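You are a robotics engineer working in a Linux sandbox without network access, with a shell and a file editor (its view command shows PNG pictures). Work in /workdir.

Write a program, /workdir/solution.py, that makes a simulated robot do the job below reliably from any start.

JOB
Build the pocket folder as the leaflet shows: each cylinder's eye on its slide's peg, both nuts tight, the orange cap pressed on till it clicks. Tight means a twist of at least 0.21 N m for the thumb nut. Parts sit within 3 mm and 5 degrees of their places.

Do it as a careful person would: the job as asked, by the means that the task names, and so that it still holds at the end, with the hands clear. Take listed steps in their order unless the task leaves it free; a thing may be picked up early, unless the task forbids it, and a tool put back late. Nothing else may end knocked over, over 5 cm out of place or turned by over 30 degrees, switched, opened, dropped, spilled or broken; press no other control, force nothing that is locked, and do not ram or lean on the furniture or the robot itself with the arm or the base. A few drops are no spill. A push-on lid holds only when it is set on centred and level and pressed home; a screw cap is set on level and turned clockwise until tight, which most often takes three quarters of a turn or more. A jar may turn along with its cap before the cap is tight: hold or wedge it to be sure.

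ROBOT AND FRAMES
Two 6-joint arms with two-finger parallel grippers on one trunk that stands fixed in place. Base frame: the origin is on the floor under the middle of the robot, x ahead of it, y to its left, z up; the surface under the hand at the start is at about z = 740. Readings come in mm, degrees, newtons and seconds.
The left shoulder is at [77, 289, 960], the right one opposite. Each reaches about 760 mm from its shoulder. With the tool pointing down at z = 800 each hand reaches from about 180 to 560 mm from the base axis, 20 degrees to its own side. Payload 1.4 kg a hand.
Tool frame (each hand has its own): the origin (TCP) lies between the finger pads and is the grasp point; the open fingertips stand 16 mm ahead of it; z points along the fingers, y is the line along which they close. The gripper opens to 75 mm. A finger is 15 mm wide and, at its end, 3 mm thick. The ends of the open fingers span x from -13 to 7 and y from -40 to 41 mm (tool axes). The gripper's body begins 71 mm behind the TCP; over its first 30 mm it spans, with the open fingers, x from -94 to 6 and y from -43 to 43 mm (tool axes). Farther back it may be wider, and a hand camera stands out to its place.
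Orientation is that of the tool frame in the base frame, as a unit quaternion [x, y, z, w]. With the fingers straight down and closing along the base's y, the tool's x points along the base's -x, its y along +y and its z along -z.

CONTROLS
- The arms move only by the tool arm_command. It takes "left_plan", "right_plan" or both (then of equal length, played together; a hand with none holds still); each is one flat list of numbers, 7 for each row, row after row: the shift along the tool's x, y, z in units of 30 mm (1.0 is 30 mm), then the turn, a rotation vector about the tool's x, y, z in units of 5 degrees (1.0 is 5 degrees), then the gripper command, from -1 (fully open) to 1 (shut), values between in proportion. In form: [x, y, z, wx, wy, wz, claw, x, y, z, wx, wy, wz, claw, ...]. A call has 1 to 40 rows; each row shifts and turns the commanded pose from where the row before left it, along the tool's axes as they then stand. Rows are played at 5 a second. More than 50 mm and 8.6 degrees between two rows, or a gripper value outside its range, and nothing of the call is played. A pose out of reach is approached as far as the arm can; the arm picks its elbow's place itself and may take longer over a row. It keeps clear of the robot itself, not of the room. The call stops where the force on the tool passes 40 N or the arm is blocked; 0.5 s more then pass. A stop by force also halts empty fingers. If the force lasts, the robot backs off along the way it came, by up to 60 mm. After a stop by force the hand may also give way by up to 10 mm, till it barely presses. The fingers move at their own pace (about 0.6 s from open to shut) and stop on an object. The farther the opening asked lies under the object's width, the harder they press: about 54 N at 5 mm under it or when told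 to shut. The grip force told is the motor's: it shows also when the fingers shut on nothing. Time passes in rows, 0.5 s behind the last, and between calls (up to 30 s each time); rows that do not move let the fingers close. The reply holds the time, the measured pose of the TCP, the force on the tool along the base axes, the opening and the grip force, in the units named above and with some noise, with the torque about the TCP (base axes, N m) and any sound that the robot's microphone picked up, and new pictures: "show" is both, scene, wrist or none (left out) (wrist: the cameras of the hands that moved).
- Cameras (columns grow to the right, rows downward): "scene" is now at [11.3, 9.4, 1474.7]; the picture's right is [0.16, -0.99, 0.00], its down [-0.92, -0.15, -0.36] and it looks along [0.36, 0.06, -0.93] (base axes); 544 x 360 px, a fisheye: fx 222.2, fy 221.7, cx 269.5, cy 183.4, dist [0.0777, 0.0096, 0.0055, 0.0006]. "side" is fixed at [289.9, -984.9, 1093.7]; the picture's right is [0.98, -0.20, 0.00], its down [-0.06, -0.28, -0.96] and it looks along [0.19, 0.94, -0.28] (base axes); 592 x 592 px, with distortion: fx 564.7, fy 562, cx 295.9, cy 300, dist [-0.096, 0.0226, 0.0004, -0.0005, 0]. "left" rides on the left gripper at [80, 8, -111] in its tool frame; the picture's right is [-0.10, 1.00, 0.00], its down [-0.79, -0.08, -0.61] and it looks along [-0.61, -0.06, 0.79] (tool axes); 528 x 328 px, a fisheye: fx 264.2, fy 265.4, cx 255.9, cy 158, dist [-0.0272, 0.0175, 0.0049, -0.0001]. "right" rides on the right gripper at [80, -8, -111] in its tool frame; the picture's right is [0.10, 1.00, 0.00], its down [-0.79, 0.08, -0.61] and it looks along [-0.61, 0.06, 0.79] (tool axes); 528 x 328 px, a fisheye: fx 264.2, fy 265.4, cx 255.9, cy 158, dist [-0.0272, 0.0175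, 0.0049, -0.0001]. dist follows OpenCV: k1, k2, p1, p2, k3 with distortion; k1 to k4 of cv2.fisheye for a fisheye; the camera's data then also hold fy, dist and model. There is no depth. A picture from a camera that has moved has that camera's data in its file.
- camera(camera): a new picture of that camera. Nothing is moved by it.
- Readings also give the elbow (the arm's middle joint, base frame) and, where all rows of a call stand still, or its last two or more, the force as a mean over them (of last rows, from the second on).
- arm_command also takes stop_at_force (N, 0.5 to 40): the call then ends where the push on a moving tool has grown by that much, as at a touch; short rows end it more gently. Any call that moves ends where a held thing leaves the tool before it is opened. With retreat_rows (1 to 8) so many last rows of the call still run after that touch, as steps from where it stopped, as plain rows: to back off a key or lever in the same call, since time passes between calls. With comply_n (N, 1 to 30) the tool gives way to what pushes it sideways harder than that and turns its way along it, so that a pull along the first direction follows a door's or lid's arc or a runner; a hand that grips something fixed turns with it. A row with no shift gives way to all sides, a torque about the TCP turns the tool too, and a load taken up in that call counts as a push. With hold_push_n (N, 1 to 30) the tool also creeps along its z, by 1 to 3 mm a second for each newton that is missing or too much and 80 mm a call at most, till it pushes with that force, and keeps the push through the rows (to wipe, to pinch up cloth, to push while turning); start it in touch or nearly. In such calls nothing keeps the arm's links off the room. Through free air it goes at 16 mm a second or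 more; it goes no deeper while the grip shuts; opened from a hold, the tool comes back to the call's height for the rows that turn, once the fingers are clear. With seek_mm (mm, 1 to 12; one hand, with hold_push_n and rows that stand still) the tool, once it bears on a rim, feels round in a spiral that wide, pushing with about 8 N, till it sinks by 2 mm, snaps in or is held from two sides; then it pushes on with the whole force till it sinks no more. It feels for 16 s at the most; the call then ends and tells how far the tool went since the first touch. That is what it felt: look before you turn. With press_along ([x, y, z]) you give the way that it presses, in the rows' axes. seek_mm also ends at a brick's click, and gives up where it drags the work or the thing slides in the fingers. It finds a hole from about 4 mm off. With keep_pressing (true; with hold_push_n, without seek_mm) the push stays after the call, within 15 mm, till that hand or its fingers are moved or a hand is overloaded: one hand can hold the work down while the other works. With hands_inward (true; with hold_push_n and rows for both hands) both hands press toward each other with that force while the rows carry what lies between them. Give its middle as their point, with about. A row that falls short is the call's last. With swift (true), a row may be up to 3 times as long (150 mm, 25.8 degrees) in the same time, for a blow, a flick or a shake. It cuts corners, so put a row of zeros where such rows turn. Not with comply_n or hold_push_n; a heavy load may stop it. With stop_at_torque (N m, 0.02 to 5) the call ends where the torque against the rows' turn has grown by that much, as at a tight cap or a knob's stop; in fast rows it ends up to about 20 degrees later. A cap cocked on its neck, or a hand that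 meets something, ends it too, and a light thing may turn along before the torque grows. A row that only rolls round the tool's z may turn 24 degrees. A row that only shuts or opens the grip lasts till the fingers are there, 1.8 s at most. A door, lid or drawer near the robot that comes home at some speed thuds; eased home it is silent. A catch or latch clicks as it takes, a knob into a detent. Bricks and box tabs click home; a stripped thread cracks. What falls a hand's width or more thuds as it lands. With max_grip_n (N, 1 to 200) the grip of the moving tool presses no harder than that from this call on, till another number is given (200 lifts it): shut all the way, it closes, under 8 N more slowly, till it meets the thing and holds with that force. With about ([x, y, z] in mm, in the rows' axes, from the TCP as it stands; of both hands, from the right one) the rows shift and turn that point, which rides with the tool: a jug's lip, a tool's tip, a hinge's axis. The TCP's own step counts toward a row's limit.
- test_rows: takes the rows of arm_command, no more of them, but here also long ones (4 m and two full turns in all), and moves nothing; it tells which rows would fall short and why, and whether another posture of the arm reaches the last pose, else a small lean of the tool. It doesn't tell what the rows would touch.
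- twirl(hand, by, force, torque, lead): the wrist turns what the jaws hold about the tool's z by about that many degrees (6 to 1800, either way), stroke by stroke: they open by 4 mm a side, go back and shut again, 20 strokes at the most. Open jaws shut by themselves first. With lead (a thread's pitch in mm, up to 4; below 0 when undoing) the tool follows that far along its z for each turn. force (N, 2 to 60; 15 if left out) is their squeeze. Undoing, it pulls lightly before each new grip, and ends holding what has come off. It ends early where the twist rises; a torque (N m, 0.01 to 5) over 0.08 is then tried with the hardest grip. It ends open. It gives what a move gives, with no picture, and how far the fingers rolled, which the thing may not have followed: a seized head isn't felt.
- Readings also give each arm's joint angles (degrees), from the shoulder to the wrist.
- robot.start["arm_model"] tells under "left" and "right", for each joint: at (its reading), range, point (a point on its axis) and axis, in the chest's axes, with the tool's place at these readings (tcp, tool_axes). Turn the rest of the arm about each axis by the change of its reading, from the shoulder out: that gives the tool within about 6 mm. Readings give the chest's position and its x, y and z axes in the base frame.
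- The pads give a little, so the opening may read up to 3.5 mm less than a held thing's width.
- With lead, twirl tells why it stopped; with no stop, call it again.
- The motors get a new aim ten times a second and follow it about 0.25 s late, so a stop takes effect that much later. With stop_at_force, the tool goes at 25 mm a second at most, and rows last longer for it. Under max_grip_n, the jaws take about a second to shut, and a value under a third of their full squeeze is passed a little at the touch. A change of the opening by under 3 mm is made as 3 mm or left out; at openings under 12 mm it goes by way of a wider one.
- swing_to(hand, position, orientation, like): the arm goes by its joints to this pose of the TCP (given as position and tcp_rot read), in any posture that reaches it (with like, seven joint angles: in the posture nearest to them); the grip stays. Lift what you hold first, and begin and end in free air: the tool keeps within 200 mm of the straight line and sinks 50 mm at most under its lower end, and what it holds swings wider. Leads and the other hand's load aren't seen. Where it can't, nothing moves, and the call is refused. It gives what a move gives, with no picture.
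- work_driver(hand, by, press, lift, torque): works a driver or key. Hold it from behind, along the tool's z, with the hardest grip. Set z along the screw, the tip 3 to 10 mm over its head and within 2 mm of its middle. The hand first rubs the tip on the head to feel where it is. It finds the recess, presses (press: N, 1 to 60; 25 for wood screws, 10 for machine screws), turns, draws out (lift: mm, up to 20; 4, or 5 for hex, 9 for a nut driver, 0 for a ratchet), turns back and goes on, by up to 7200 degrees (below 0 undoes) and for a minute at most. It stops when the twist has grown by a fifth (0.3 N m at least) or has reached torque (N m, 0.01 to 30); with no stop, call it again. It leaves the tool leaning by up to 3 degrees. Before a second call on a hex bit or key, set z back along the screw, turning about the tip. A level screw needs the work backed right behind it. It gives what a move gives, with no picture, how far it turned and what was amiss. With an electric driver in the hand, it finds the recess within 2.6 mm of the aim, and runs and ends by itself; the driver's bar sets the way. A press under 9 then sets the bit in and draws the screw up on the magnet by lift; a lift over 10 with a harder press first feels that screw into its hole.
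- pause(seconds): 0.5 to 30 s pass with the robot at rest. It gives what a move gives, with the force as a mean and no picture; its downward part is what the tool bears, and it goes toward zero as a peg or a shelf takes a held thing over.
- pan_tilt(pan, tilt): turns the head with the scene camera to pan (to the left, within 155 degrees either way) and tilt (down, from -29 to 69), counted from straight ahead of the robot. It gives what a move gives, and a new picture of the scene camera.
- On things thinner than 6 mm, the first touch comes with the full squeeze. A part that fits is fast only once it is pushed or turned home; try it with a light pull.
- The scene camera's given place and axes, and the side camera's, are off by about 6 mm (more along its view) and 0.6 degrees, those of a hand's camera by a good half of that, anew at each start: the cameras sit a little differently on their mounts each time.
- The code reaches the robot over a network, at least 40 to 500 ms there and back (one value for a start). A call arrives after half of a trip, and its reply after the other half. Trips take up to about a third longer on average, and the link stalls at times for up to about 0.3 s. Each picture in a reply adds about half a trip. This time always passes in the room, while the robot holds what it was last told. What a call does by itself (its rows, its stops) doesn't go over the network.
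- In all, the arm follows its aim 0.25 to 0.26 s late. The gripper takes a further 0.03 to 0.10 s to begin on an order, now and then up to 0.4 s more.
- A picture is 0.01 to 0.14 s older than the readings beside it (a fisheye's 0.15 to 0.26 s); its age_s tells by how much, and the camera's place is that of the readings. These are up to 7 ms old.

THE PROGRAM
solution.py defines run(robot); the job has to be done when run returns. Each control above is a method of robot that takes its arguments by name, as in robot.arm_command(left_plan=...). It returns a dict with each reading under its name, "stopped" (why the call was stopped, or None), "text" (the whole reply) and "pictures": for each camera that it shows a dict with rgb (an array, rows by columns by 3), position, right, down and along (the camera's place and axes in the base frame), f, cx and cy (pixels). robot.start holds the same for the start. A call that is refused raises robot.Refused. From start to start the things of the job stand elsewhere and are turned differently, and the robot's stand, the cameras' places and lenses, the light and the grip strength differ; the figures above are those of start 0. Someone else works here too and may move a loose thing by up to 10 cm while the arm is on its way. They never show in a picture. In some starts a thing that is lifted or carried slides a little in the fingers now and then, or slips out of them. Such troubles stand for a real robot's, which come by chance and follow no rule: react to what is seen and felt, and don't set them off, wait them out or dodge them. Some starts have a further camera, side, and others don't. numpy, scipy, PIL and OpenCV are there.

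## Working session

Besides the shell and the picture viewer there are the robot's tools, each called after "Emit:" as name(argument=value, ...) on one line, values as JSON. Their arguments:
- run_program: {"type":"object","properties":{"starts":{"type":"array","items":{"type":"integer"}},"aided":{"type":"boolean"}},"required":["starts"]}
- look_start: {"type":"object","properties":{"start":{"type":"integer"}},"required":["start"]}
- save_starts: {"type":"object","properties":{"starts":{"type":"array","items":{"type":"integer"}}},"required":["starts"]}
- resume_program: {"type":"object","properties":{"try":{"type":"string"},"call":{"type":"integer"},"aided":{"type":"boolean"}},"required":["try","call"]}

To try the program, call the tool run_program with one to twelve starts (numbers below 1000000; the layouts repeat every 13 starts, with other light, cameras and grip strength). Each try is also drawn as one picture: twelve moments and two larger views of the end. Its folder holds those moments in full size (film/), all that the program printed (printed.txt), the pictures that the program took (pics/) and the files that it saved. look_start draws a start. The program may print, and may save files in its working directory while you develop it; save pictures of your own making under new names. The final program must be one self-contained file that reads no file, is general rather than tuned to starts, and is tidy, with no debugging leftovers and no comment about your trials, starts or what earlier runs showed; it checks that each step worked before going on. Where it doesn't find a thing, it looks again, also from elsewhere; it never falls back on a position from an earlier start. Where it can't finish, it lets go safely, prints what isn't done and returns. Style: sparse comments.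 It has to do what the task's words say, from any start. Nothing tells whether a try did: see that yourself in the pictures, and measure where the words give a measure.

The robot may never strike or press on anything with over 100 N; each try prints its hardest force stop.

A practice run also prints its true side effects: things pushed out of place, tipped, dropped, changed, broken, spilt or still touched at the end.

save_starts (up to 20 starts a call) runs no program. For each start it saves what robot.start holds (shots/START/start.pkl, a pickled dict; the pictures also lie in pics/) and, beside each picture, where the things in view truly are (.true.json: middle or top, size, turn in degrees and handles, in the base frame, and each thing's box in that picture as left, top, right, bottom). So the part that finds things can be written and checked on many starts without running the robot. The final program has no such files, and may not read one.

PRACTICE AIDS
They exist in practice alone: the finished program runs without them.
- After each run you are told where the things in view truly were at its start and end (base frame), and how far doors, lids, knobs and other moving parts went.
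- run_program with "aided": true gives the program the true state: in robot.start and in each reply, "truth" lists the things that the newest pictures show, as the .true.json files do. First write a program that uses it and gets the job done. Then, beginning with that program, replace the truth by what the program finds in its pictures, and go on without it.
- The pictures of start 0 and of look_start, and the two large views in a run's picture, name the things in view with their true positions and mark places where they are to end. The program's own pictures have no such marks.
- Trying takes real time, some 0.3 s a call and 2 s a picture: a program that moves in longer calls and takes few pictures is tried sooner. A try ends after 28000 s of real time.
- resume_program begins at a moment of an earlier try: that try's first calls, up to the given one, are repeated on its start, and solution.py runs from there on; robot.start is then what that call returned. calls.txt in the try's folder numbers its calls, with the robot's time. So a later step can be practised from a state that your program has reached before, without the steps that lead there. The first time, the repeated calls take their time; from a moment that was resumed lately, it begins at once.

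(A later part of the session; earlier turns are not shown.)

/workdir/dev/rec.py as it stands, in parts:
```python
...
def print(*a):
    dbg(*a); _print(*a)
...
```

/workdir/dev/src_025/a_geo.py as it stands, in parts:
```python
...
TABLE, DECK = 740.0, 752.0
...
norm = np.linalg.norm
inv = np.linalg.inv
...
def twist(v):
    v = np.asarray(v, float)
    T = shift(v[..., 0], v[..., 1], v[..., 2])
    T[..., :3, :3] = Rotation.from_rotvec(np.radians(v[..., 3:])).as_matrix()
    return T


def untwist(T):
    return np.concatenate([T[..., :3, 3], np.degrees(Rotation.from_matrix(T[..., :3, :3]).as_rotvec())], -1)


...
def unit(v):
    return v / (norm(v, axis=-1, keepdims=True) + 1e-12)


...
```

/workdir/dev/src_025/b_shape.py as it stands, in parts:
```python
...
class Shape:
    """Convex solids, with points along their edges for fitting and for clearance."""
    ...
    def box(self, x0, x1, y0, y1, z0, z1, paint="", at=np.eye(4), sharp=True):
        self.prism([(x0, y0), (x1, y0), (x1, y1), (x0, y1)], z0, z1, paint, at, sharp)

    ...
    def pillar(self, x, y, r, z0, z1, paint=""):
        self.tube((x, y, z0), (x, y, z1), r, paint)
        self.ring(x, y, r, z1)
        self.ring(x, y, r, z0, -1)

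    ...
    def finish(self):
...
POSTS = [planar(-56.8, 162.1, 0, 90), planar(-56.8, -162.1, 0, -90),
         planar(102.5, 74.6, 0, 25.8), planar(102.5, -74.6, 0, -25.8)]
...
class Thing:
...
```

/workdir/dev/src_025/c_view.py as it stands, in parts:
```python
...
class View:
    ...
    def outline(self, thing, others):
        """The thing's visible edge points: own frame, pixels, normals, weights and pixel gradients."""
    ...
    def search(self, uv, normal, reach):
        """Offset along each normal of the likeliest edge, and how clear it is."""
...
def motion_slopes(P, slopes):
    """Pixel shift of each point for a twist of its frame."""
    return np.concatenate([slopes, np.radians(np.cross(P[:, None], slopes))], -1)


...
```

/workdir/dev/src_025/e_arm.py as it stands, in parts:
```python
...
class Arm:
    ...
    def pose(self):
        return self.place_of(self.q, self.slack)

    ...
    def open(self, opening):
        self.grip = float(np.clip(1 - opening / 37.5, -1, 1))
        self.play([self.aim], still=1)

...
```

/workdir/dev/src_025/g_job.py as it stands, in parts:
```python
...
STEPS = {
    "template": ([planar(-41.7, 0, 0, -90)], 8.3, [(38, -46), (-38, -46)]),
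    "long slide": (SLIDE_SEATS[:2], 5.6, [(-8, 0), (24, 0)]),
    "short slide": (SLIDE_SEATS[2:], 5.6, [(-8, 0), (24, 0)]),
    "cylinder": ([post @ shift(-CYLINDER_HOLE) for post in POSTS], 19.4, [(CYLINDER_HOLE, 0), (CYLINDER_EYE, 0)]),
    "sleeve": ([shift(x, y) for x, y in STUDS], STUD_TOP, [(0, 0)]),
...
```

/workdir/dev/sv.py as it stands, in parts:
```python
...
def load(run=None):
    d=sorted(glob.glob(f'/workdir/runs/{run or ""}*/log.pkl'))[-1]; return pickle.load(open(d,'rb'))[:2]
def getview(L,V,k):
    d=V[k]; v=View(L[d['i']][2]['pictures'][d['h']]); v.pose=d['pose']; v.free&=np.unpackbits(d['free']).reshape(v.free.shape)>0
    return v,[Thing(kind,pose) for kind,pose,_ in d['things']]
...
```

```bash
cd /workdir && for k in template 'long slide' 'short slide' cylinder sleeve bar nut cap; do grep -H -B4 "SEATED $k" runs/025_start[246]/dbg.txt | grep 'SEATED\| touch' | sed 's/runs.025_start//; s/.dbg.txt//' | cut -c1-140; done
```

```text
2- touch 0 [-0.29 -0.14  0.9   0.19 -0.08 -0.16] [-0.9, 0.1, 3.6]
2:SEATED template True True [-0.32  0.23  0.44  0.17  0.09 -0.06] [(457, -120, 762, -90, 0)]
4- touch 0 [-0.35  0.33  0.44  0.29 -0.18  0.17] [5.7, -1.7, 7.0]
4:SEATED template True True [-0.38  0.6   0.24  0.13 -0.2   0.23] [(506, 80, 762, -90, 0)]
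6- touch 0 [-0.32  0.21  0.57 -0.01 -0.04  0.2 ] [1.6, -1.7, 2.8]
6:SEATED template True True [-0.31  0.3   0.46  0.06 -0.1   0.21] [(506, -20, 762, -90, 0)]
2- touch 0 [ 0.29 -0.59 -0.7  -0.39 -0.58  0.25] [-5.1, 3.8, 6.3]
2:SEATED long slide True True [ 0.5   0.07 -0.13  0.23  1.04  0.08] [(441, -29, 764, 90, 0)]
2- touch 0 [-0.88  0.39 -0.55  0.31 -0.51 -0.08] [-2.4, -0.5, 5.2]
2:SEATED long slide True True [-0.89  0.27 -0.71  0.05  0.05 -0.1 ] [(441, -209, 764, -90, 0)]
4- touch 0 [-0.29 -0.52 -0.48 -0.54 -0.47  0.05] [-7.2, 3.3, 4.5]
4:SEATED long slide True True [ 0.01 -0.04 -0.33 -0.32 -0.24 -0.11] [(491, 170, 764, 90, 0)]
4- touch 0 [ 0.14  0.67 -0.12  0.09 -0.27 -0.15] [-1.8, -0.9, 3.7]
4:SEATED long slide True True [ 0.54 -0.3   0.17 -0.1   1.09  0.02] [(491, -11, 764, -90, 0)]
6- touch 0 [-0.44 -0.73 -0.71 -0.54 -0.65  0.36] [-2.6, 2.2, 5.2]
6:SEATED long slide True True [-0.31 -0.52 -0.68 -0.34 -0.67  0.25] [(491, 70, 764, 90, 0)]
6- touch 0 [ 0.24 -0.18  0.78 -0.29 -0.32  0.02] [-6.3, -2.7, 4.8]
6:SEATED long slide True True [ 0.02  0.19 -0.08 -0.07  0.89 -0.05] [(491, -111, 764, -90, 0)]
2- touch 0 [-0.58  1.3   1.44  0.52  0.39  0.21] [-9.1, 7.1, 5.0]
2:SEATED short slide True True [-1.19  1.82  1.81  0.42  1.16 -0.08] [(535, -77, 764, 26, 0)]
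2- touch (-0.5+1.2j) [-1.93 -0.35  1.81  2.29 -0.08 -0.42] [-3.7, -1.4, 5.7]
2:SEATED short slide True True [-1.69 -0.93  1.86 -0.04 -0.4   0.03] [(534, -163, 764, -26, 0)]
4- touch 0 [-1.2   1.26  1.49 -0.35  0.23 -0.28] [3.4, -0.3, 7.1]
4:SEATED short slide True True [-1.36  0.68  0.95 -0.28  0.65 -0.61] [(584, 123, 764, 25, 0)]
4- touch 0 [-1.54  0.24  2.74 -0.16  0.09 -0.07] [-4.6, 2.1, 5.1]
4:SEATED short slide True True [-0.37  0.39 -0.31 -0.03 -0.52  0.09] [(584, 38, 764, -25, 0)]
6- touch 0 [-1.3  -0.32  0.92 -0.02  0.22  0.11] [2.4, 0.0, 6.1]
6:SEATED short slide True True [-1.44 -1.22  1.04 -0.18  0.55  0.98] [(584, -63, 764, -25, 0)]
6- touch 0 [-1.48  0.25  2.48  0.07  0.44 -0.13] [-0.3, -0.9, 6.9]
6:SEATED short slide True True [-1.46  0.29  1.15  0.06  1.89  0.39] [(584, 23, 766, 26, 3)]
2- touch 0 [ 0.17  0.18 -0.45 -0.22 -0.29  0.36] [0.0, -0.4, 5.8]
2:SEATED cylinder True True [0.44 0.88 0.37 0.04 0.1  0.24] [(441, -258, 769, -90, 0)]
2- touch 0 [ 0.43  0.01  0.78  0.05  0.41 -0.12] [-1.0, -1.6, 6.5]
2:SEATED cylinder True True [-0.32 -0.81  0.83 -0.02 -0.07  0.05] [(441, 17, 769, 90, 0)]
2- touch 0 [-0.94  0.11  0.71  0.05  0.19  0.08] [-2.5, -0.3, 5.6]
2:SEATED cylinder True True [-0.23  0.43  0.31  0.2   0.23  0.38] [(577, -183, 769, -25, 0)]
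2- touch 0 [ 0.6  -0.52  0.82 -0.23  0.27 -0.17] [-2.3, -1.8, 6.3]
2:SEATED cylinder True True [ 0.73 -0.7   0.32  0.49  0.25  0.59] [(579, -56, 769, 25, 0)]
4- touch 0 [-0.97 -0.27  0.08 -0.17  0.16  0.07] [-2.7, 1.1, 6.2]
4:SEATED cylinder True True [-0.65 -0.1   0.29 -0.62 -0.14  0.01] [(491, 217, 769, 90, 0)]
4- touch 0 [ 0.32  0.65  0.79 -0.21 -0.28 -0.1 ] [-5.0, -1.2, 7.0]
4:SEATED cylinder True True [ 0.17  0.66  0.83 -0.15 -0.3  -0.06] [(491, -58, 769, -90, 0)]
4- touch 0 [ 0.29 -0.07  0.38 -0.2  -0.01  0.11] [-3.8, 2.7, 6.2]
4:SEATED cylinder True True [ 0.21 -0.17  0.64  0.04  0.11 -0.26] [(628, 144, 769, 25, 0)]
4- touch 0 [-0.61  0.61  0.48 -0.23  0.35  0.21] [-5.4, 2.7, 7.2]
4:SEATED cylinder True True [-0.47  0.61  0.78 -0.43  0.2   0.3 ] [(629, 16, 769, -26, 0)]
6- touch 0 [ 0.06  0.34  0.17  0.17  0.19 -0.02] [-0.2, -0.2, 6.2]
6:SEATED cylinder True True [ 0.38  0.39  0.54  0.57 -0.13  0.05] [(491, -158, 769, -90, 0)]
6- touch 0 [ 0.36 -0.35  0.27  0.26 -0.22  0.04] [-7.4, 3.9, 6.3]
6:SEATED cylinder True True [ 0.36 -0.11  0.2  -0.21 -0.09  0.13] [(491, 118, 769, 91, 0)]
6- touch 0 [ 0.02 -0.21  0.53 -0.03 -0.37  0.07] [-5.2, -1.2, 5.1]
6:SEATED cylinder True True [-0.11  0.3   0.39  0.66 -0.18  0.28] [(627, -84, 769, -24, 0)]
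6- touch 0 [ 0.24 -0.43  0.    0.09 -0.07 -0.07] [-0.6, 0.7, 6.3]
6:SEATED cylinder True True [-0.07 -0.89  0.78  0.33  0.11 -0.42] [(628, 44, 769, 25, 0)]
2- touch 0 [-0.53  0.1   0.15  0.73  0.21 -0.17] [-0.9, -0.5, 6.2]
2:SEATED sleeve True True [-0.31 -0.14  0.97  0.44  0.14 -0.  ] [(495, -218, 763, 166, 0)]
2- touch 0 [ 0.31 -1.2  -0.77 -0.31  0.44 -0.1 ] [-3.4, -1.9, 6.3]
2:SEATED sleeve True True [-0.53 -0.09  0.33 -0.45 -0.28  0.  ] [(495, -22, 763, -74, 0)]
4- touch 0 [ 0.41 -0.75  0.11 -0.38 -0.43  0.12] [-1.9, -0.5, 5.8]
4:SEATED sleeve True True [-0.27 -0.13  0.65 -0.11 -0.31  0.  ] [(545, -18, 763, 81, 0)]
4- touch 0 [ 0.15  0.94 -0.07  0.21 -0.51 -0.07] [-3.2, 0.6, 7.2]
4:SEATED sleeve True True [-0.22  0.09  0.72  0.1  -0.12 -0.  ] [(545, 178, 763, 63, 0)]
6- touch 0 [-0.6  -0.48  0.    0.82  0.21  0.15] [2.4, -0.3, 6.9]
6:SEATED sleeve True True [-0.29 -0.77  0.34  0.57 -0.06  0.  ] [(545, -118, 763, 5, 0)]
6- touch 0 [-0.21 -1.31 -0.37  0.12 -0.12  0.04] [-8.7, 5.0, 8.4]
6:SEATED sleeve True True [ 0.28 -0.2   0.66 -0.07  0.16  0.  ] [(545, 77, 763, 134, 0)]
2- touch 0 [-1.3   0.36 -0.22  0.01  0.06 -0.19] [0.0, -1.1, 4.7]
2:SEATED bar True True [-0.36  0.27 -0.29  0.06  0.15 -0.18] [(495, -119, 778, -90, 0)]
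4- touch 0 [ 0.96  0.07 -0.44  0.16  0.37 -0.35] [-0.7, -0.7, 6.0]
4:SEATED bar True True [ 0.69  0.23 -0.39 -0.03  0.03 -0.32] [(545, 79, 778, -90, 0)]
6- touch 0 [ 0.68  1.06  1.06 -0.17 -0.09 -0.22] [-8.1, -2.8, 4.7]
6:SEATED bar True True [ 0.12 -0.25  1.01 -0.12 -0.18 -0.13] [(545, -21, 778, -90, 0)]
2- touch 0 [-0.    0.1   5.73 -0.03  0.37 -0.18] [0.1, 0.3, 6.1]
2:SEATED nut True True [ 0.25  0.05 -0.46  0.01 -0.05 -0.  ] [(495, -218, 797, 96, 0)]
2- touch 0 [ 1.26 -0.23  5.39 -0.04  0.03  0.06] [-0.9, -0.7, 7.0]
2:SEATED nut True True [ 0.02  0.32 -0.33 -0.07 -0.26  0.  ] [(495, -22, 797, 134, 0)]
4- touch 0 [ 0.18 -0.57  5.29 -0.36 -0.23 -0.16] [-10.9, -7.0, 5.4]
4:SEATED nut True True [-0.12  0.17 -0.68 -0.27 -0.39  0.  ] [(545, -18, 797, 116, 0)]
4- touch 0 [-0.14  0.33  5.49 -0.05  0.01 -0.02] [1.1, -0.1, 7.4]
4:SEATED nut True True [-0.06  0.18  0.15  0.14 -0.05  0.  ] [(545, 178, 797, 105, 0)]
6- touch 0 [ 0.14 -0.24  4.94  0.95  0.31 -0.42] [0.8, -0.3, 8.0]
6:SEATED nut True True [ 0.07 -0.58 -0.45  0.44  0.2   0.  ] [(545, -118, 797, -139, 0)]
6- touch 0 [-0.04 -0.41  5.93  0.34 -0.47 -0.01] [-5.8, 3.6, 7.5]
6:SEATED nut True True [-0.34 -0.36 -0.15  0.06 -0.03 -0.  ] [(545, 78, 797, 106, 0)]
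2:SEATED cap True True [-0.38 -0.08  0.98 -0.21 -0.4   0.  ] [(393, -255, 764, 39, 0)]
4:SEATED cap True True [-0.14  0.32  0.57 -0.12 -0.34  0.  ] [(443, -55, 764, 120, 0)]
```

```bash
cd /workdir && cat dev/zoom.py dev/sv.py; grep -n 'look' runs/025_start2/dbg.txt | sed -n '108,114p' | cut -c1-150; grep -n -B3 'SEATED short' runs/025_start2/dbg.txt | cut -c1-150
```

```text
from sv import *
# zoom.py RUN kind[:r] view...   close crop about the nearest thing of that kind
run,kind=sys.argv[1:3]; raw=kind.endswith(':r'); kind=kind.split(':')[0].replace('_',' '); L,V=load(run); ims=[]
for k in map(int,sys.argv[3:]):
    v,th=getview(L,V,k); c=v.pose[:3,3]
    t=min([t for t in th if t.kind==kind],key=lambda t:norm(t.middle-c)); u,w=v.pixels(t.middle[None])[0]
    h=int(t.shape.radius*1.25*264/norm(t.middle-c))+6; sc=400/(2*h)
    M=np.array([[-sc,0,200+sc*u],[0,-sc,200+sc*w]]); im=cv2.warpAffine(((v.rgb[...,::-1]/255.)**.7*255).astype(np.uint8),M,(400,400),flags=cv2.INTER_CUBIC)
    if not raw:
        for s in th:
            for p in v.outline(s,th)[1]: cv2.circle(im,tuple((M@np.r_[p,1]*16).astype(int).tolist()),16,(255,0,255),-1,cv2.LINE_AA,4)
    cv2.putText(im,str(k),(5,20),0,.7,(0,255,255),2); ims.append(im)
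sheet(ims,4)
from lib import *
def load(run=None):
    d=sorted(glob.glob(f'/workdir/runs/{run or ""}*/log.pkl'))[-1]; return pickle.load(open(d,'rb'))[:2]
def getview(L,V,k):
    d=V[k]; v=View(L[d['i']][2]['pictures'][d['h']]); v.pose=d['pose']; v.free&=np.unpackbits(d['free']).reshape(v.free.shape)>0
    return v,[Thing(kind,pose) for kind,pose,_ in d['things']]
if __name__=='__main__':
    run,mode,ks=sys.argv[1],sys.argv[2],list(map(int,sys.argv[3:])); L,V=load(run if run!='-' else None); ims=[]
    for k in ks:
        v,th=getview(L,V,k)
        if 'r' in mode: th=[]
        im=draw(v,th,3.5)[330:930,630:1230] if 'z' in mode else draw(v,th,1.8 if len(ks)<=4 else 1.2)
        im=im.copy(); cv2.putText(im,str(k),(5,20),0,.7,(0,255,255),2); ims.append(im)
    sheet(ims,3 if 'z' in mode or len(ks)>4 else 2)
335:   look 107 #451 806s r [ 0.4  1.  -0.2 -0.   0.1 -0.1] pla:0.83/287 cyl:0.69/157 [-0.2  0.   0.2 -0.   0.3 -0.3]
337:   look 108 #455 812s r [ 0.3 -0.6  0.1  0.   0.1  0.1] pla:0.85/259 cyl:0.79/172
341:   look 109 #458 820s r [ 0.4 -1.6 -1.  -0.  -0.2  0.2] pla:0.83/161 cyl:0.81/41 nut:0.95/74 cyl:0.88/170 sle:0.96/68 nut:0.83/55
342:   look 110 #462 827s r [ 0.2 -0.5 -0.  -0.   0.1  0. ] pla:0.83/133 cyl:0.75/163
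344:   look 111 #465 830s r [-0.1 -0.3 -0.2  0.1 -0.   0. ] pla:0.82/164 cyl:0.75/136
346:   look 112 #469 840s r [-1.9  0.7 -0.   0.2 -0.1  0. ] pla:0.80/159 cyl:0.80/137 [-0.1 -0.1  0.   0.1  0.1 -0.3]
351:   look 113 #474 851s r [-0.2 -0.   0.1  0.   0.   0. ] pla:0.81/177 cyl:0.78/137 [-0.1 -0.   0.  -0.   0.1 -0. ]
131-   look 51 #180 337s l [-0.6  1.2  0.1 -0.  -0.1  0. ] pla:0.81/375 sho:0.77/83 [-0.   0.4  0.1 -0.1  0.2 -0. ]
132- touch 0 [-0.58  1.3   1.44  0.52  0.39  0.21] [-9.1, 7.1, 5.0]
133-   look 52 #184 343s l [-1.7 -0.7  1.   0.2 -0.1 -0. ] pla:0.77/373 sho:0.83/113
134:SEATED short slide True True [-1.19  1.82  1.81  0.42  1.16 -0.08] [(535, -77, 764, 26, 0)]
--
290-   look 91 #392 702s r [-0.2  1.1 -0.5 -0.  -0.1 -0.1] pla:0.83/386 sho:0.90/104 [ 0.  -0.   0.  -0.1 -0.2 -0.1]
291- touch (-0.5+1.2j) [-1.93 -0.35  1.81  2.29 -0.08 -0.42] [-3.7, -1.4, 5.7]
292-   look 92 #396 708s r [ 1.1 -0.6  1.2  0.1  0.2  0.1] pla:0.82/345 sho:0.89/120
293:SEATED short slide True True [-1.69 -0.93  1.86 -0.04 -0.4   0.03] [(534, -163, 764, -26, 0)]
```

```bash
cd /workdir/dev && python3 zoom.py 025_start2 short_slide 52 92 51 91 && cp ../v/a.png ../v/b.png && python3 zoom.py 025_start2 short_slide:r 52 92 51 91 && python3 -c "
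import cv2,numpy as np
cv2.imwrite('/workdir/v/a.png',np.vstack([cv2.imread('/workdir/v/b.png'),cv2.imread('/workdir/v/a.png')]))"; cat cal.py cal2.py
```

```text
from sv import *
import lib
def build(kind,p):
    s=Shape(1.5)
    if kind=='nut':
        s.pillar(0,0,p['r'],p['h0'],p['h']); s.tube((0,0,0),(0,0,p['h0']),p['r0']); s.ring(0,0,p['r0'],0,-1); s.bore(0,0,p['b'],0,p['h'])
    if kind=='sleeve':
        s.pillar(0,0,p['r'],0,p['h']); s.bore(0,0,p['b'],0,p['h'])
    if kind=='cap':
        s.pillar(0,0,p['r'],0,p['h0']); s.ring(0,0,p['r0'],p['h'])
    if kind=='stud':
        s.pillar(0,0,p['r0'],0,p['h0']); s.tube((0,0,p['h0']),(0,0,p['h']),p['r']); s.ring(0,0,p['r'],p['h'])
    if kind=='knob':
        s.pillar(0,0,p['r'],0,p['h'])
    return s.finish()
def deriv(kind,p,P):
    rad=np.hypot(P[:,0],P[:,1]); out=unit(P*[1,1,0]); D={}
    radii=[k for k in p if k[0] in 'rb']; which=np.argmin([abs(rad-p[k]) for k in radii],0)
    if kind=='stud': which=np.where(P[:,2]>p['h0']+.01,radii.index('r'),radii.index('r0'))
    for i,k in enumerate(radii): D[k]=out*(which==i)[:,None]
    for k in p:
        if k[0]=='h': D[k]=UP*(abs(P[:,2]-p[k])<1e-3)[:,None]
    return np.stack([D[k] for k in p],-1)
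def solve(kind,p,obs,free):
    for it in range(5):
        sh=build(kind,p); H=np.eye(len(p))*.05; g=np.zeros(len(p)); tot=0; rr=0
        for o in obs:
            v,t,others,base=o; t.shape=sh
            P,uv,n,w,sl=v.outline(t,others)
            if len(P)<10: continue
            off,cl=v.search(uv,n,3 if it<2 else 2); w=w*cl/(1+(off/(1 if it<2 else .5))**2)
            A=np.einsum('pi,pij,pjk->pk',n,sl,deriv(kind,p,P)); B=np.einsum('pi,pij->pj',n,sl)
            x0=(inv(base)@t.pose)[:3,3]; pri=np.diag(1/np.square(free))
            Hb=B.T@(B*w[:,None])+pri; gb=B.T@(w*off)-pri@x0; C=A.T@(B*w[:,None])
            H+=A.T@(A*w[:,None])-C@inv(Hb)@C.T; g+=A.T@(w*off)-C@inv(Hb)@gb
            t.pose=t.pose@shift(*inv(Hb)@gb); tot+=w.sum(); rr+=w@off**2
        x=np.linalg.solve(H,g); p={k:v+d for (k,v),d in zip(p.items(),x)}
    print(kind,len(obs),{k:round(float(v),2) for k,v in p.items()},'rms',round(np.sqrt(rr/tot),2),'mean shift',np.mean([(inv(o[3])@o[1].pose)[:3,3] for o in obs],0))
P0=dict(nut=dict(r=13.7,h=15,r0=8,h0=4,b=3.2),sleeve=dict(r=9,h=21.6,b=3.2),cap=dict(r=9.8,h0=22,r0=8,h=24),stud=dict(r=2.6,h=46,r0=2.9,h0=32),knob=dict(r=5.7,h=9.5))
for run in sys.argv[1:]:
    L,V=load(run); print(run)
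    for kind in P0:
        obs=[]; rng=np.random.default_rng(0)
        for k in rng.permutation(len(V)):
            d=V[k]; sup=d['things'][0][2]; plate=d['things'][0][1]; c=d['pose'][:3,3]
            if len(obs)>=40: break
            if not sup or sup[1]<120 or sup[0]<.7: continue
            if kind in('stud','knob'):
                for xy in STUDS if kind=='stud' else [KNOB]:
                    T=plate@shift(*xy)
                    if norm(T[:3,3]-c)<230 and not any(kk in('sleeve','cap') and norm((pp-T)[:2,3])<8 and pp[2,3]<DECK+10 for kk,pp,_ in d['things']):
                        v,th=getview(L,V,k); obs.append((v,Thing('cap',T),th[1:],T))
            else:
                for j,(kk,pp,s) in enumerate(d['things']):
                    if kk==kind and norm(pp[:3,3]-c)<230 and s and s[1]>30 and abs(pp[2,3]-TABLE)<.01:
                        v,th=getview(L,V,k); obs.append((v,th[j],[t for t in th if t is not th[j]],pp))
        if obs: solve(kind,P0[kind],obs,[.3,.3,.1] if kind in('stud','knob') else [5,5,.2])
import sys; runs=sys.argv[1:]; sys.argv[1:]=[]
from cal import *
for run in runs:
    L,V=load(run); print(run)
    for kind in ('nut','sleeve','cap'):
      for mode in 'table','seat':
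        obs=[]
        for k in np.random.default_rng(0).permutation(len(V)):
            d=V[k]; c=d['pose'][:3,3]; plate=d['things'][0][1]; sup=d['things'][0][2]
            if len(obs)>=30: break
            for j,(kk,pp,s) in enumerate(d['things']):
                if kk!=kind or norm(pp[:3,3]-c)>260: continue
                m=(inv(plate)@pp)[:3,3]
                seat=min(STEPS[kind][0],key=lambda S:norm(S[:3,3]-m))
                if mode=='table' and s and s[1]>30 and abs(pp[2,3]-TABLE)<.5 or mode=='seat' and sup and sup[1]>120 and norm(seat[:3,3]-m)<1.5:
                    v,th=getview(L,V,k); base=pp if mode=='table' else plate@seat; th[j].pose=base; obs.append((v,th[j],[t for t in th if t is not th[j]],base))
        if obs: print(mode,end=' '); solve(kind,dict(P0[kind]),obs,[5,5,.3] if mode=='table' else [.4,.4,1 if kind=='nut' else .1])
```

View /workdir/v/a.png

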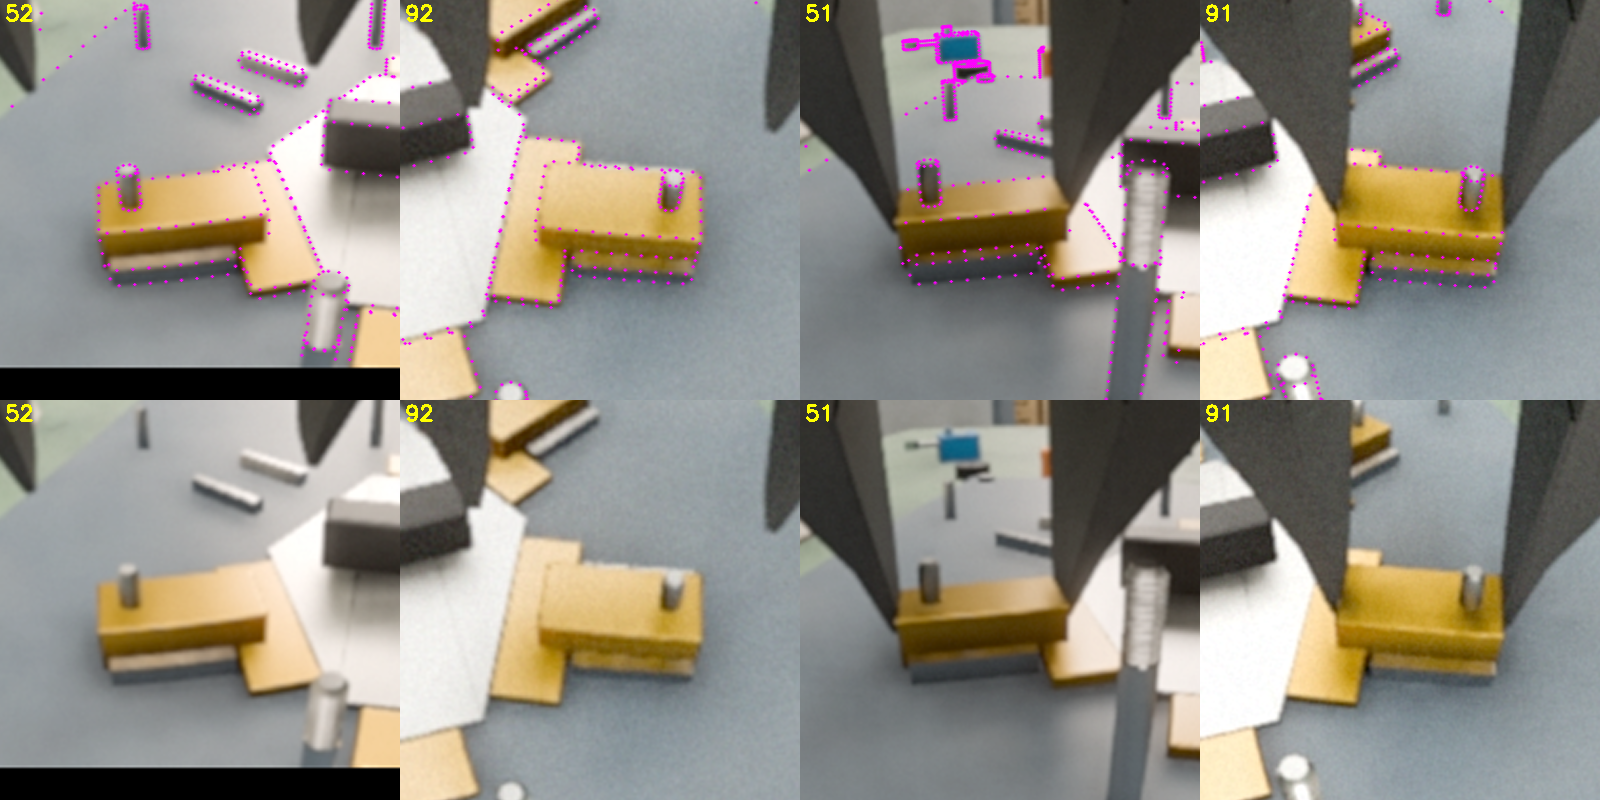

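```bash
cd /workdir/dev && cat > cal3.py <<'E'
from sv import *
def build(kind,p):
    s=Shape(1.5)
    if 'slide' in kind:
        s.box(p['x0'],p['x1'],-p['yw'],p['yw'],0,p['zb']); s.box(p['x2'],p['x3'],-p['yb'],p['yb'],0,p['zt']); s.pillar(p['px'],0,p['pr'],p['zt'],p['zp'])
    if kind=='rails':
        s.box(p['x0'],p['x1'],p['yi'],p['yo'],0,p['zt']); s.box(p['x0'],p['x1'],-p['yo'],-p['yi'],0,p['zt']); s.pillar(p['px'],0,p['pr'],0,p['zp'])
    return s.finish()
def deriv(p,P):
    peg=np.hypot(P[:,0]-p['px'],P[:,1])<p['pr']+.01; D=[]
    for k,v in p.items():
        if k=='px': D.append(np.outer(peg,[1,0,0]))
        elif k=='pr': D.append(unit((P-[p['px'],0,0])*[1,1,0])*peg[:,None])
        elif k[0]=='x': D.append(np.outer((abs(P[:,0]-v)<1e-3)&~peg,[1,0,0]))
        elif k[0]=='y': D.append(np.outer((abs(abs(P[:,1])-v)<1e-3)*np.sign(P[:,1])*~peg,[0,1,0]))
        else: D.append(np.outer(abs(P[:,2]-v)<1e-3,[0,0,1]))
    return np.stack(D,-1)
def solve(kind,p,obs,free,fixed=()):
    for it in range(5):
        sh=build(kind,p); H=np.diag([1e6 if k in fixed else .05 for k in p]); g=np.zeros(len(p)); tot=0; rr=0
        for v,t,others,base in obs:
            t.shape=sh
            P,uv,n,w,sl=v.outline(t,others)
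            if len(P)<10: continue
            off,cl=v.search(uv,n,3 if it<2 else 2); w=w*cl/(1+(off/(1 if it<2 else .5))**2)
            A=np.einsum('pi,pij,pjk->pk',n,sl,deriv(p,P)); B=np.einsum('pi,pij->pj',n,motion_slopes(P,sl))
            x0=untwist(inv(base)@t.pose); pri=np.diag(1/np.square(free))
            Hb=B.T@(B*w[:,None])+pri; gb=B.T@(w*off)-pri@x0; C=A.T@(B*w[:,None])
            H+=A.T@(A*w[:,None])-C@inv(Hb)@C.T; g+=A.T@(w*off)-C@inv(Hb)@gb
            t.pose=t.pose@twist(inv(Hb)@gb); tot+=w.sum(); rr+=w@off**2
        x=np.linalg.solve(H,g); p={k:v+d for (k,v),d in zip(p.items(),x)}
    print(kind,len(obs),{k:round(float(v),2) for k,v in p.items()},'rms',round(np.sqrt(rr/tot),2),'shift',np.mean([untwist(inv(o[3])@o[1].pose) for o in obs],0),flush=True)
SL=lambda h:dict(x0=-26.5,x1=-8.4,x2=-15.9,x3=26.4,yw=h,yb=10.75,zb=3.2,zt=13.3,zp=24.2,px=17.9,pr=2.6)
RA=dict(x0=-79.5,x1=-47.9,yi=12,yo=16.7,zt=5.6,zp=19.4,px=0,pr=2.9)
data=[load(r) for r in sys.argv[1:]]
for kind in 'long slide','short slide':
    for mode in 'table','seat':
        obs=[]
        for L,V in data:
            n=0
            for k in np.random.default_rng(0).permutation(len(V)):
                d=V[k]; c=d['pose'][:3,3]; plate=d['things'][0][1]; sup=d['things'][0][2]
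                if n>=20 or not sup or sup[1]<150 or sup[0]<.7: continue
                for j,(kk,pp,s) in enumerate(d['things']):
                    if kk!=kind or norm(pp[:3,3]-c)>240: continue
                    m=(inv(plate)@pp)[:3,3]; seat=min(STEPS[kind][0],key=lambda S:norm(S[:3,3]-m))
                    cyl=any(a=='cylinder' and b[2,3]>DECK-3 for a,b,_ in d['things'])
                    if mode=='table' and s and s[1]>40 and abs(pp[2,3]-TABLE)<.01 or mode=='seat' and not s and not cyl and norm(seat[:3,3]-m)<3:
                        v,th=getview(L,V,k); base=pp if mode=='table' else plate@seat; th[j].pose=base; obs.append((v,th[j],[t for t in th if t is not th[j]],base)); n+=1
        print(mode,end=' '); solve(kind,SL(48 if 'long' in kind else 26.9),obs,[3,3,.15,.1,.1,2],['px'])
for i,post in enumerate(POSTS):
    obs=[]
    for L,V in data:
        n=0
        for k in np.random.default_rng(0).permutation(len(V)):
            d=V[k]; c=d['pose'][:3,3]; plate=d['things'][0][1]; sup=d['things'][0][2]; T=plate@post
            if n>=15 or not sup or sup[1]<200 or sup[0]<.7 or norm((T@[-50,0,0,1])[:3]-c)>230 or any(norm(b[:3,3]-(T@[-72,0,0,1])[:3])<35 and 'slide' in a for a,b,_ in d['things']): continue
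            v,th=getview(L,V,k); obs.append((v,Thing('cap',T),th[1:],T)); n+=1
    print(i,end=' '); solve('rails',RA,obs,[.15,.5,.15,.05,.05,.5])
E
python3 cal3.py 025_start2 025_start4 025_start6
```

```text
table long slide 11 {'x0': -26.25, 'x1': -8.57, 'x2': -16.0, 'x3': 26.86, 'yw': 48.0, 'yb': 10.79, 'zb': 3.21, 'zt': 13.21, 'zp': 24.62, 'px': 17.9, 'pr': 2.43} rms 0.33 shift [-0.04 -0.01  0.   -0.02  0.01 -0.03]
seat long slide 60 {'x0': -26.82, 'x1': -8.62, 'x2': -16.13, 'x3': 26.79, 'yw': 47.96, 'yb': 10.79, 'zb': 3.25, 'zt': 13.41, 'zp': 24.02, 'px': 17.9, 'pr': 2.91} rms 0.33 shift [-0.28 -0.    0.   -0.   -0.    0.09]
table short slide 17 {'x0': -26.61, 'x1': -8.36, 'x2': -15.97, 'x3': 26.71, 'yw': 26.95, 'yb': 10.88, 'zb': 3.0, 'zt': 13.03, 'zp': 24.18, 'px': 17.9, 'pr': 2.63} rms 0.32 shift [-0.04 -0.01  0.    0.   -0.01  0.02]
seat short slide 47 {'x0': -26.61, 'x1': -8.62, 'x2': -16.2, 'x3': 26.18, 'yw': 26.69, 'yb': 10.86, 'zb': 3.44, 'zt': 13.26, 'zp': 23.68, 'px': 17.9, 'pr': 2.67} rms 0.34 shift [-0.05 -0.02  0.01  0.   -0.   -0.23]
0 rails 16 {'x0': -79.37, 'x1': -47.73, 'yi': 12.1, 'yo': 16.94, 'zt': 5.88, 'zp': 19.64, 'px': 0.01, 'pr': 2.84} rms 0.34 shift [-0.   -0.12  0.02 -0.    0.   -0.05]
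1 rails 13 {'x0': -79.55, 'x1': -47.75, 'yi': 12.09, 'yo': 16.77, 'zt': 5.78, 'zp': 19.26, 'px': -0.09, 'pr': 2.75} rms 0.32 shift [-0.    0.09  0.   -0.   -0.    0.09]
2 Traceback (most recent call last):
  File "/workdir/dev/cal3.py", line 59, in <module>
    print(i,end=' '); solve('rails',RA,obs,[.15,.5,.15,.05,.05,.5])
                      ~~~~~^^^^^^^^^^^^^^^^^^^^^^^^^^^^^^^^^^^^^^^^
  File "/workdir/dev/cal3.py", line 32, in solve
    print(kind,len(obs),{k:round(float(v),2) for k,v in p.items()},'rms',round(np.sqrt(rr/tot),2),'shift',np.mean([untwist(inv(o[3])@o[1].pose) for o in obs],0),flush=True)
                                                                                       ~~^~~~
ZeroDivisionError: division by zero
```

```bash
cd /workdir && python3 - <<'E'
import pickle,glob
for d in sorted(glob.glob('runs/02[45]*')):
    L,V,T=pickle.load(open(d+'/log.pkl','rb'))
    for i,(n,k,r) in enumerate(L):
        if 'left the tool' in str(r.get('stopped')):
            h='left' if 'left_plan' in k else 'right'
            j=max(j for j in range(i) if L[j][1].get('max_grip_n'))
            print(d,i,'held for %.0f s'%(r['clock']-L[j][2]['clock']),r[h+'_grip_width'],L[i+1][2][h+'_grip_width'],r[h+'_position'],[l for l in r['text'].split('\n') if 'heard' in l])
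E
for r in 024_start1 024_start3 024_start4 025_start2 025_start3 025_start4 025_start6; do echo $r; grep '   look' runs/$r/dbg.txt | python3 -c "
import sys,re,numpy as np
for l in sys.stdin:
    m=re.findall(r'\[([^\]]*)\]',l)
    if len(m)>1:
        v=np.array(m[1].split(),float)
        if np.linalg.norm(v[:3])>2: print('  ',l.split()[2],l.split()[3],l.split(']')[1].split()[1][:3] if len(l.split(']')[1].split())>1 else '',v)
"; done
```

```text
runs/024_start2 49 held for 3 s 0.0 0.0 [223.8, 7.9, 807.2] []
runs/024_start3 229 held for 142 s 0.0 0.0 [596.6, 26.9, 802.5] []
runs/025_start3 59 held for 42 s 0.0 0.0 [512.1, -27.4, 811.4] []
runs/025_start6 130 held for 3 s 0.0 0.0 [331.8, 92.9, 802.0] []
runs/025_start6 209 held for 3 s 0.0 0.0 [301.3, 55.6, 796.3] []
024_start1
   #612 1084s nut [-1.8  0.   1.9 -0.1 -0.9  0. ]
024_start3
   #178 308s sho [-0.2 -0.7 -3.9 -2.4  0.6  0.2]
   #203 362s sho [ 0.1  0.2 -3.6 -0.8  0.1  0.1]
   #305 559s sho [-0.2 -5.6 -0.2 -1.9 -0.5 -0.1]
024_start4
   #328 631s sho [ 0.  -2.5 -0.9  1.3  0.2  0.1]
   #882 1681s bar [ 2.2 -0.  -0.1 -0.   0.9  0. ]
   #984 1862s nut [ 2.8 -1.  -1.4  0.   0.3  0. ]
   #1212 2280s nut [ 1.5  2.1 -0.  -7.1  5.8  0. ]
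   #1333 2485s nut [-2.5 -3.5  1.3 -0.8  0.8 -0.1]
   #1658 3100s nut [ 2.4  0.2 -0.  -0.2  0.   0.1]
025_start2
   #433 776s cyl [ 0.7  0.  -2.7 -0.  -3.9  0.3]
   #513 924s cyl [ 0.6 -0.1 -2.4 -0.1 -3.2  0.1]
025_start3
025_start4
025_start6
   #111 192s lon [ 1.9 -0.6 -0.4 -0.1 -0.2 -0.6]
   #556 915s cyl [-0.4 -0.1 -2.6  0.4  1.7 -0.1]
```

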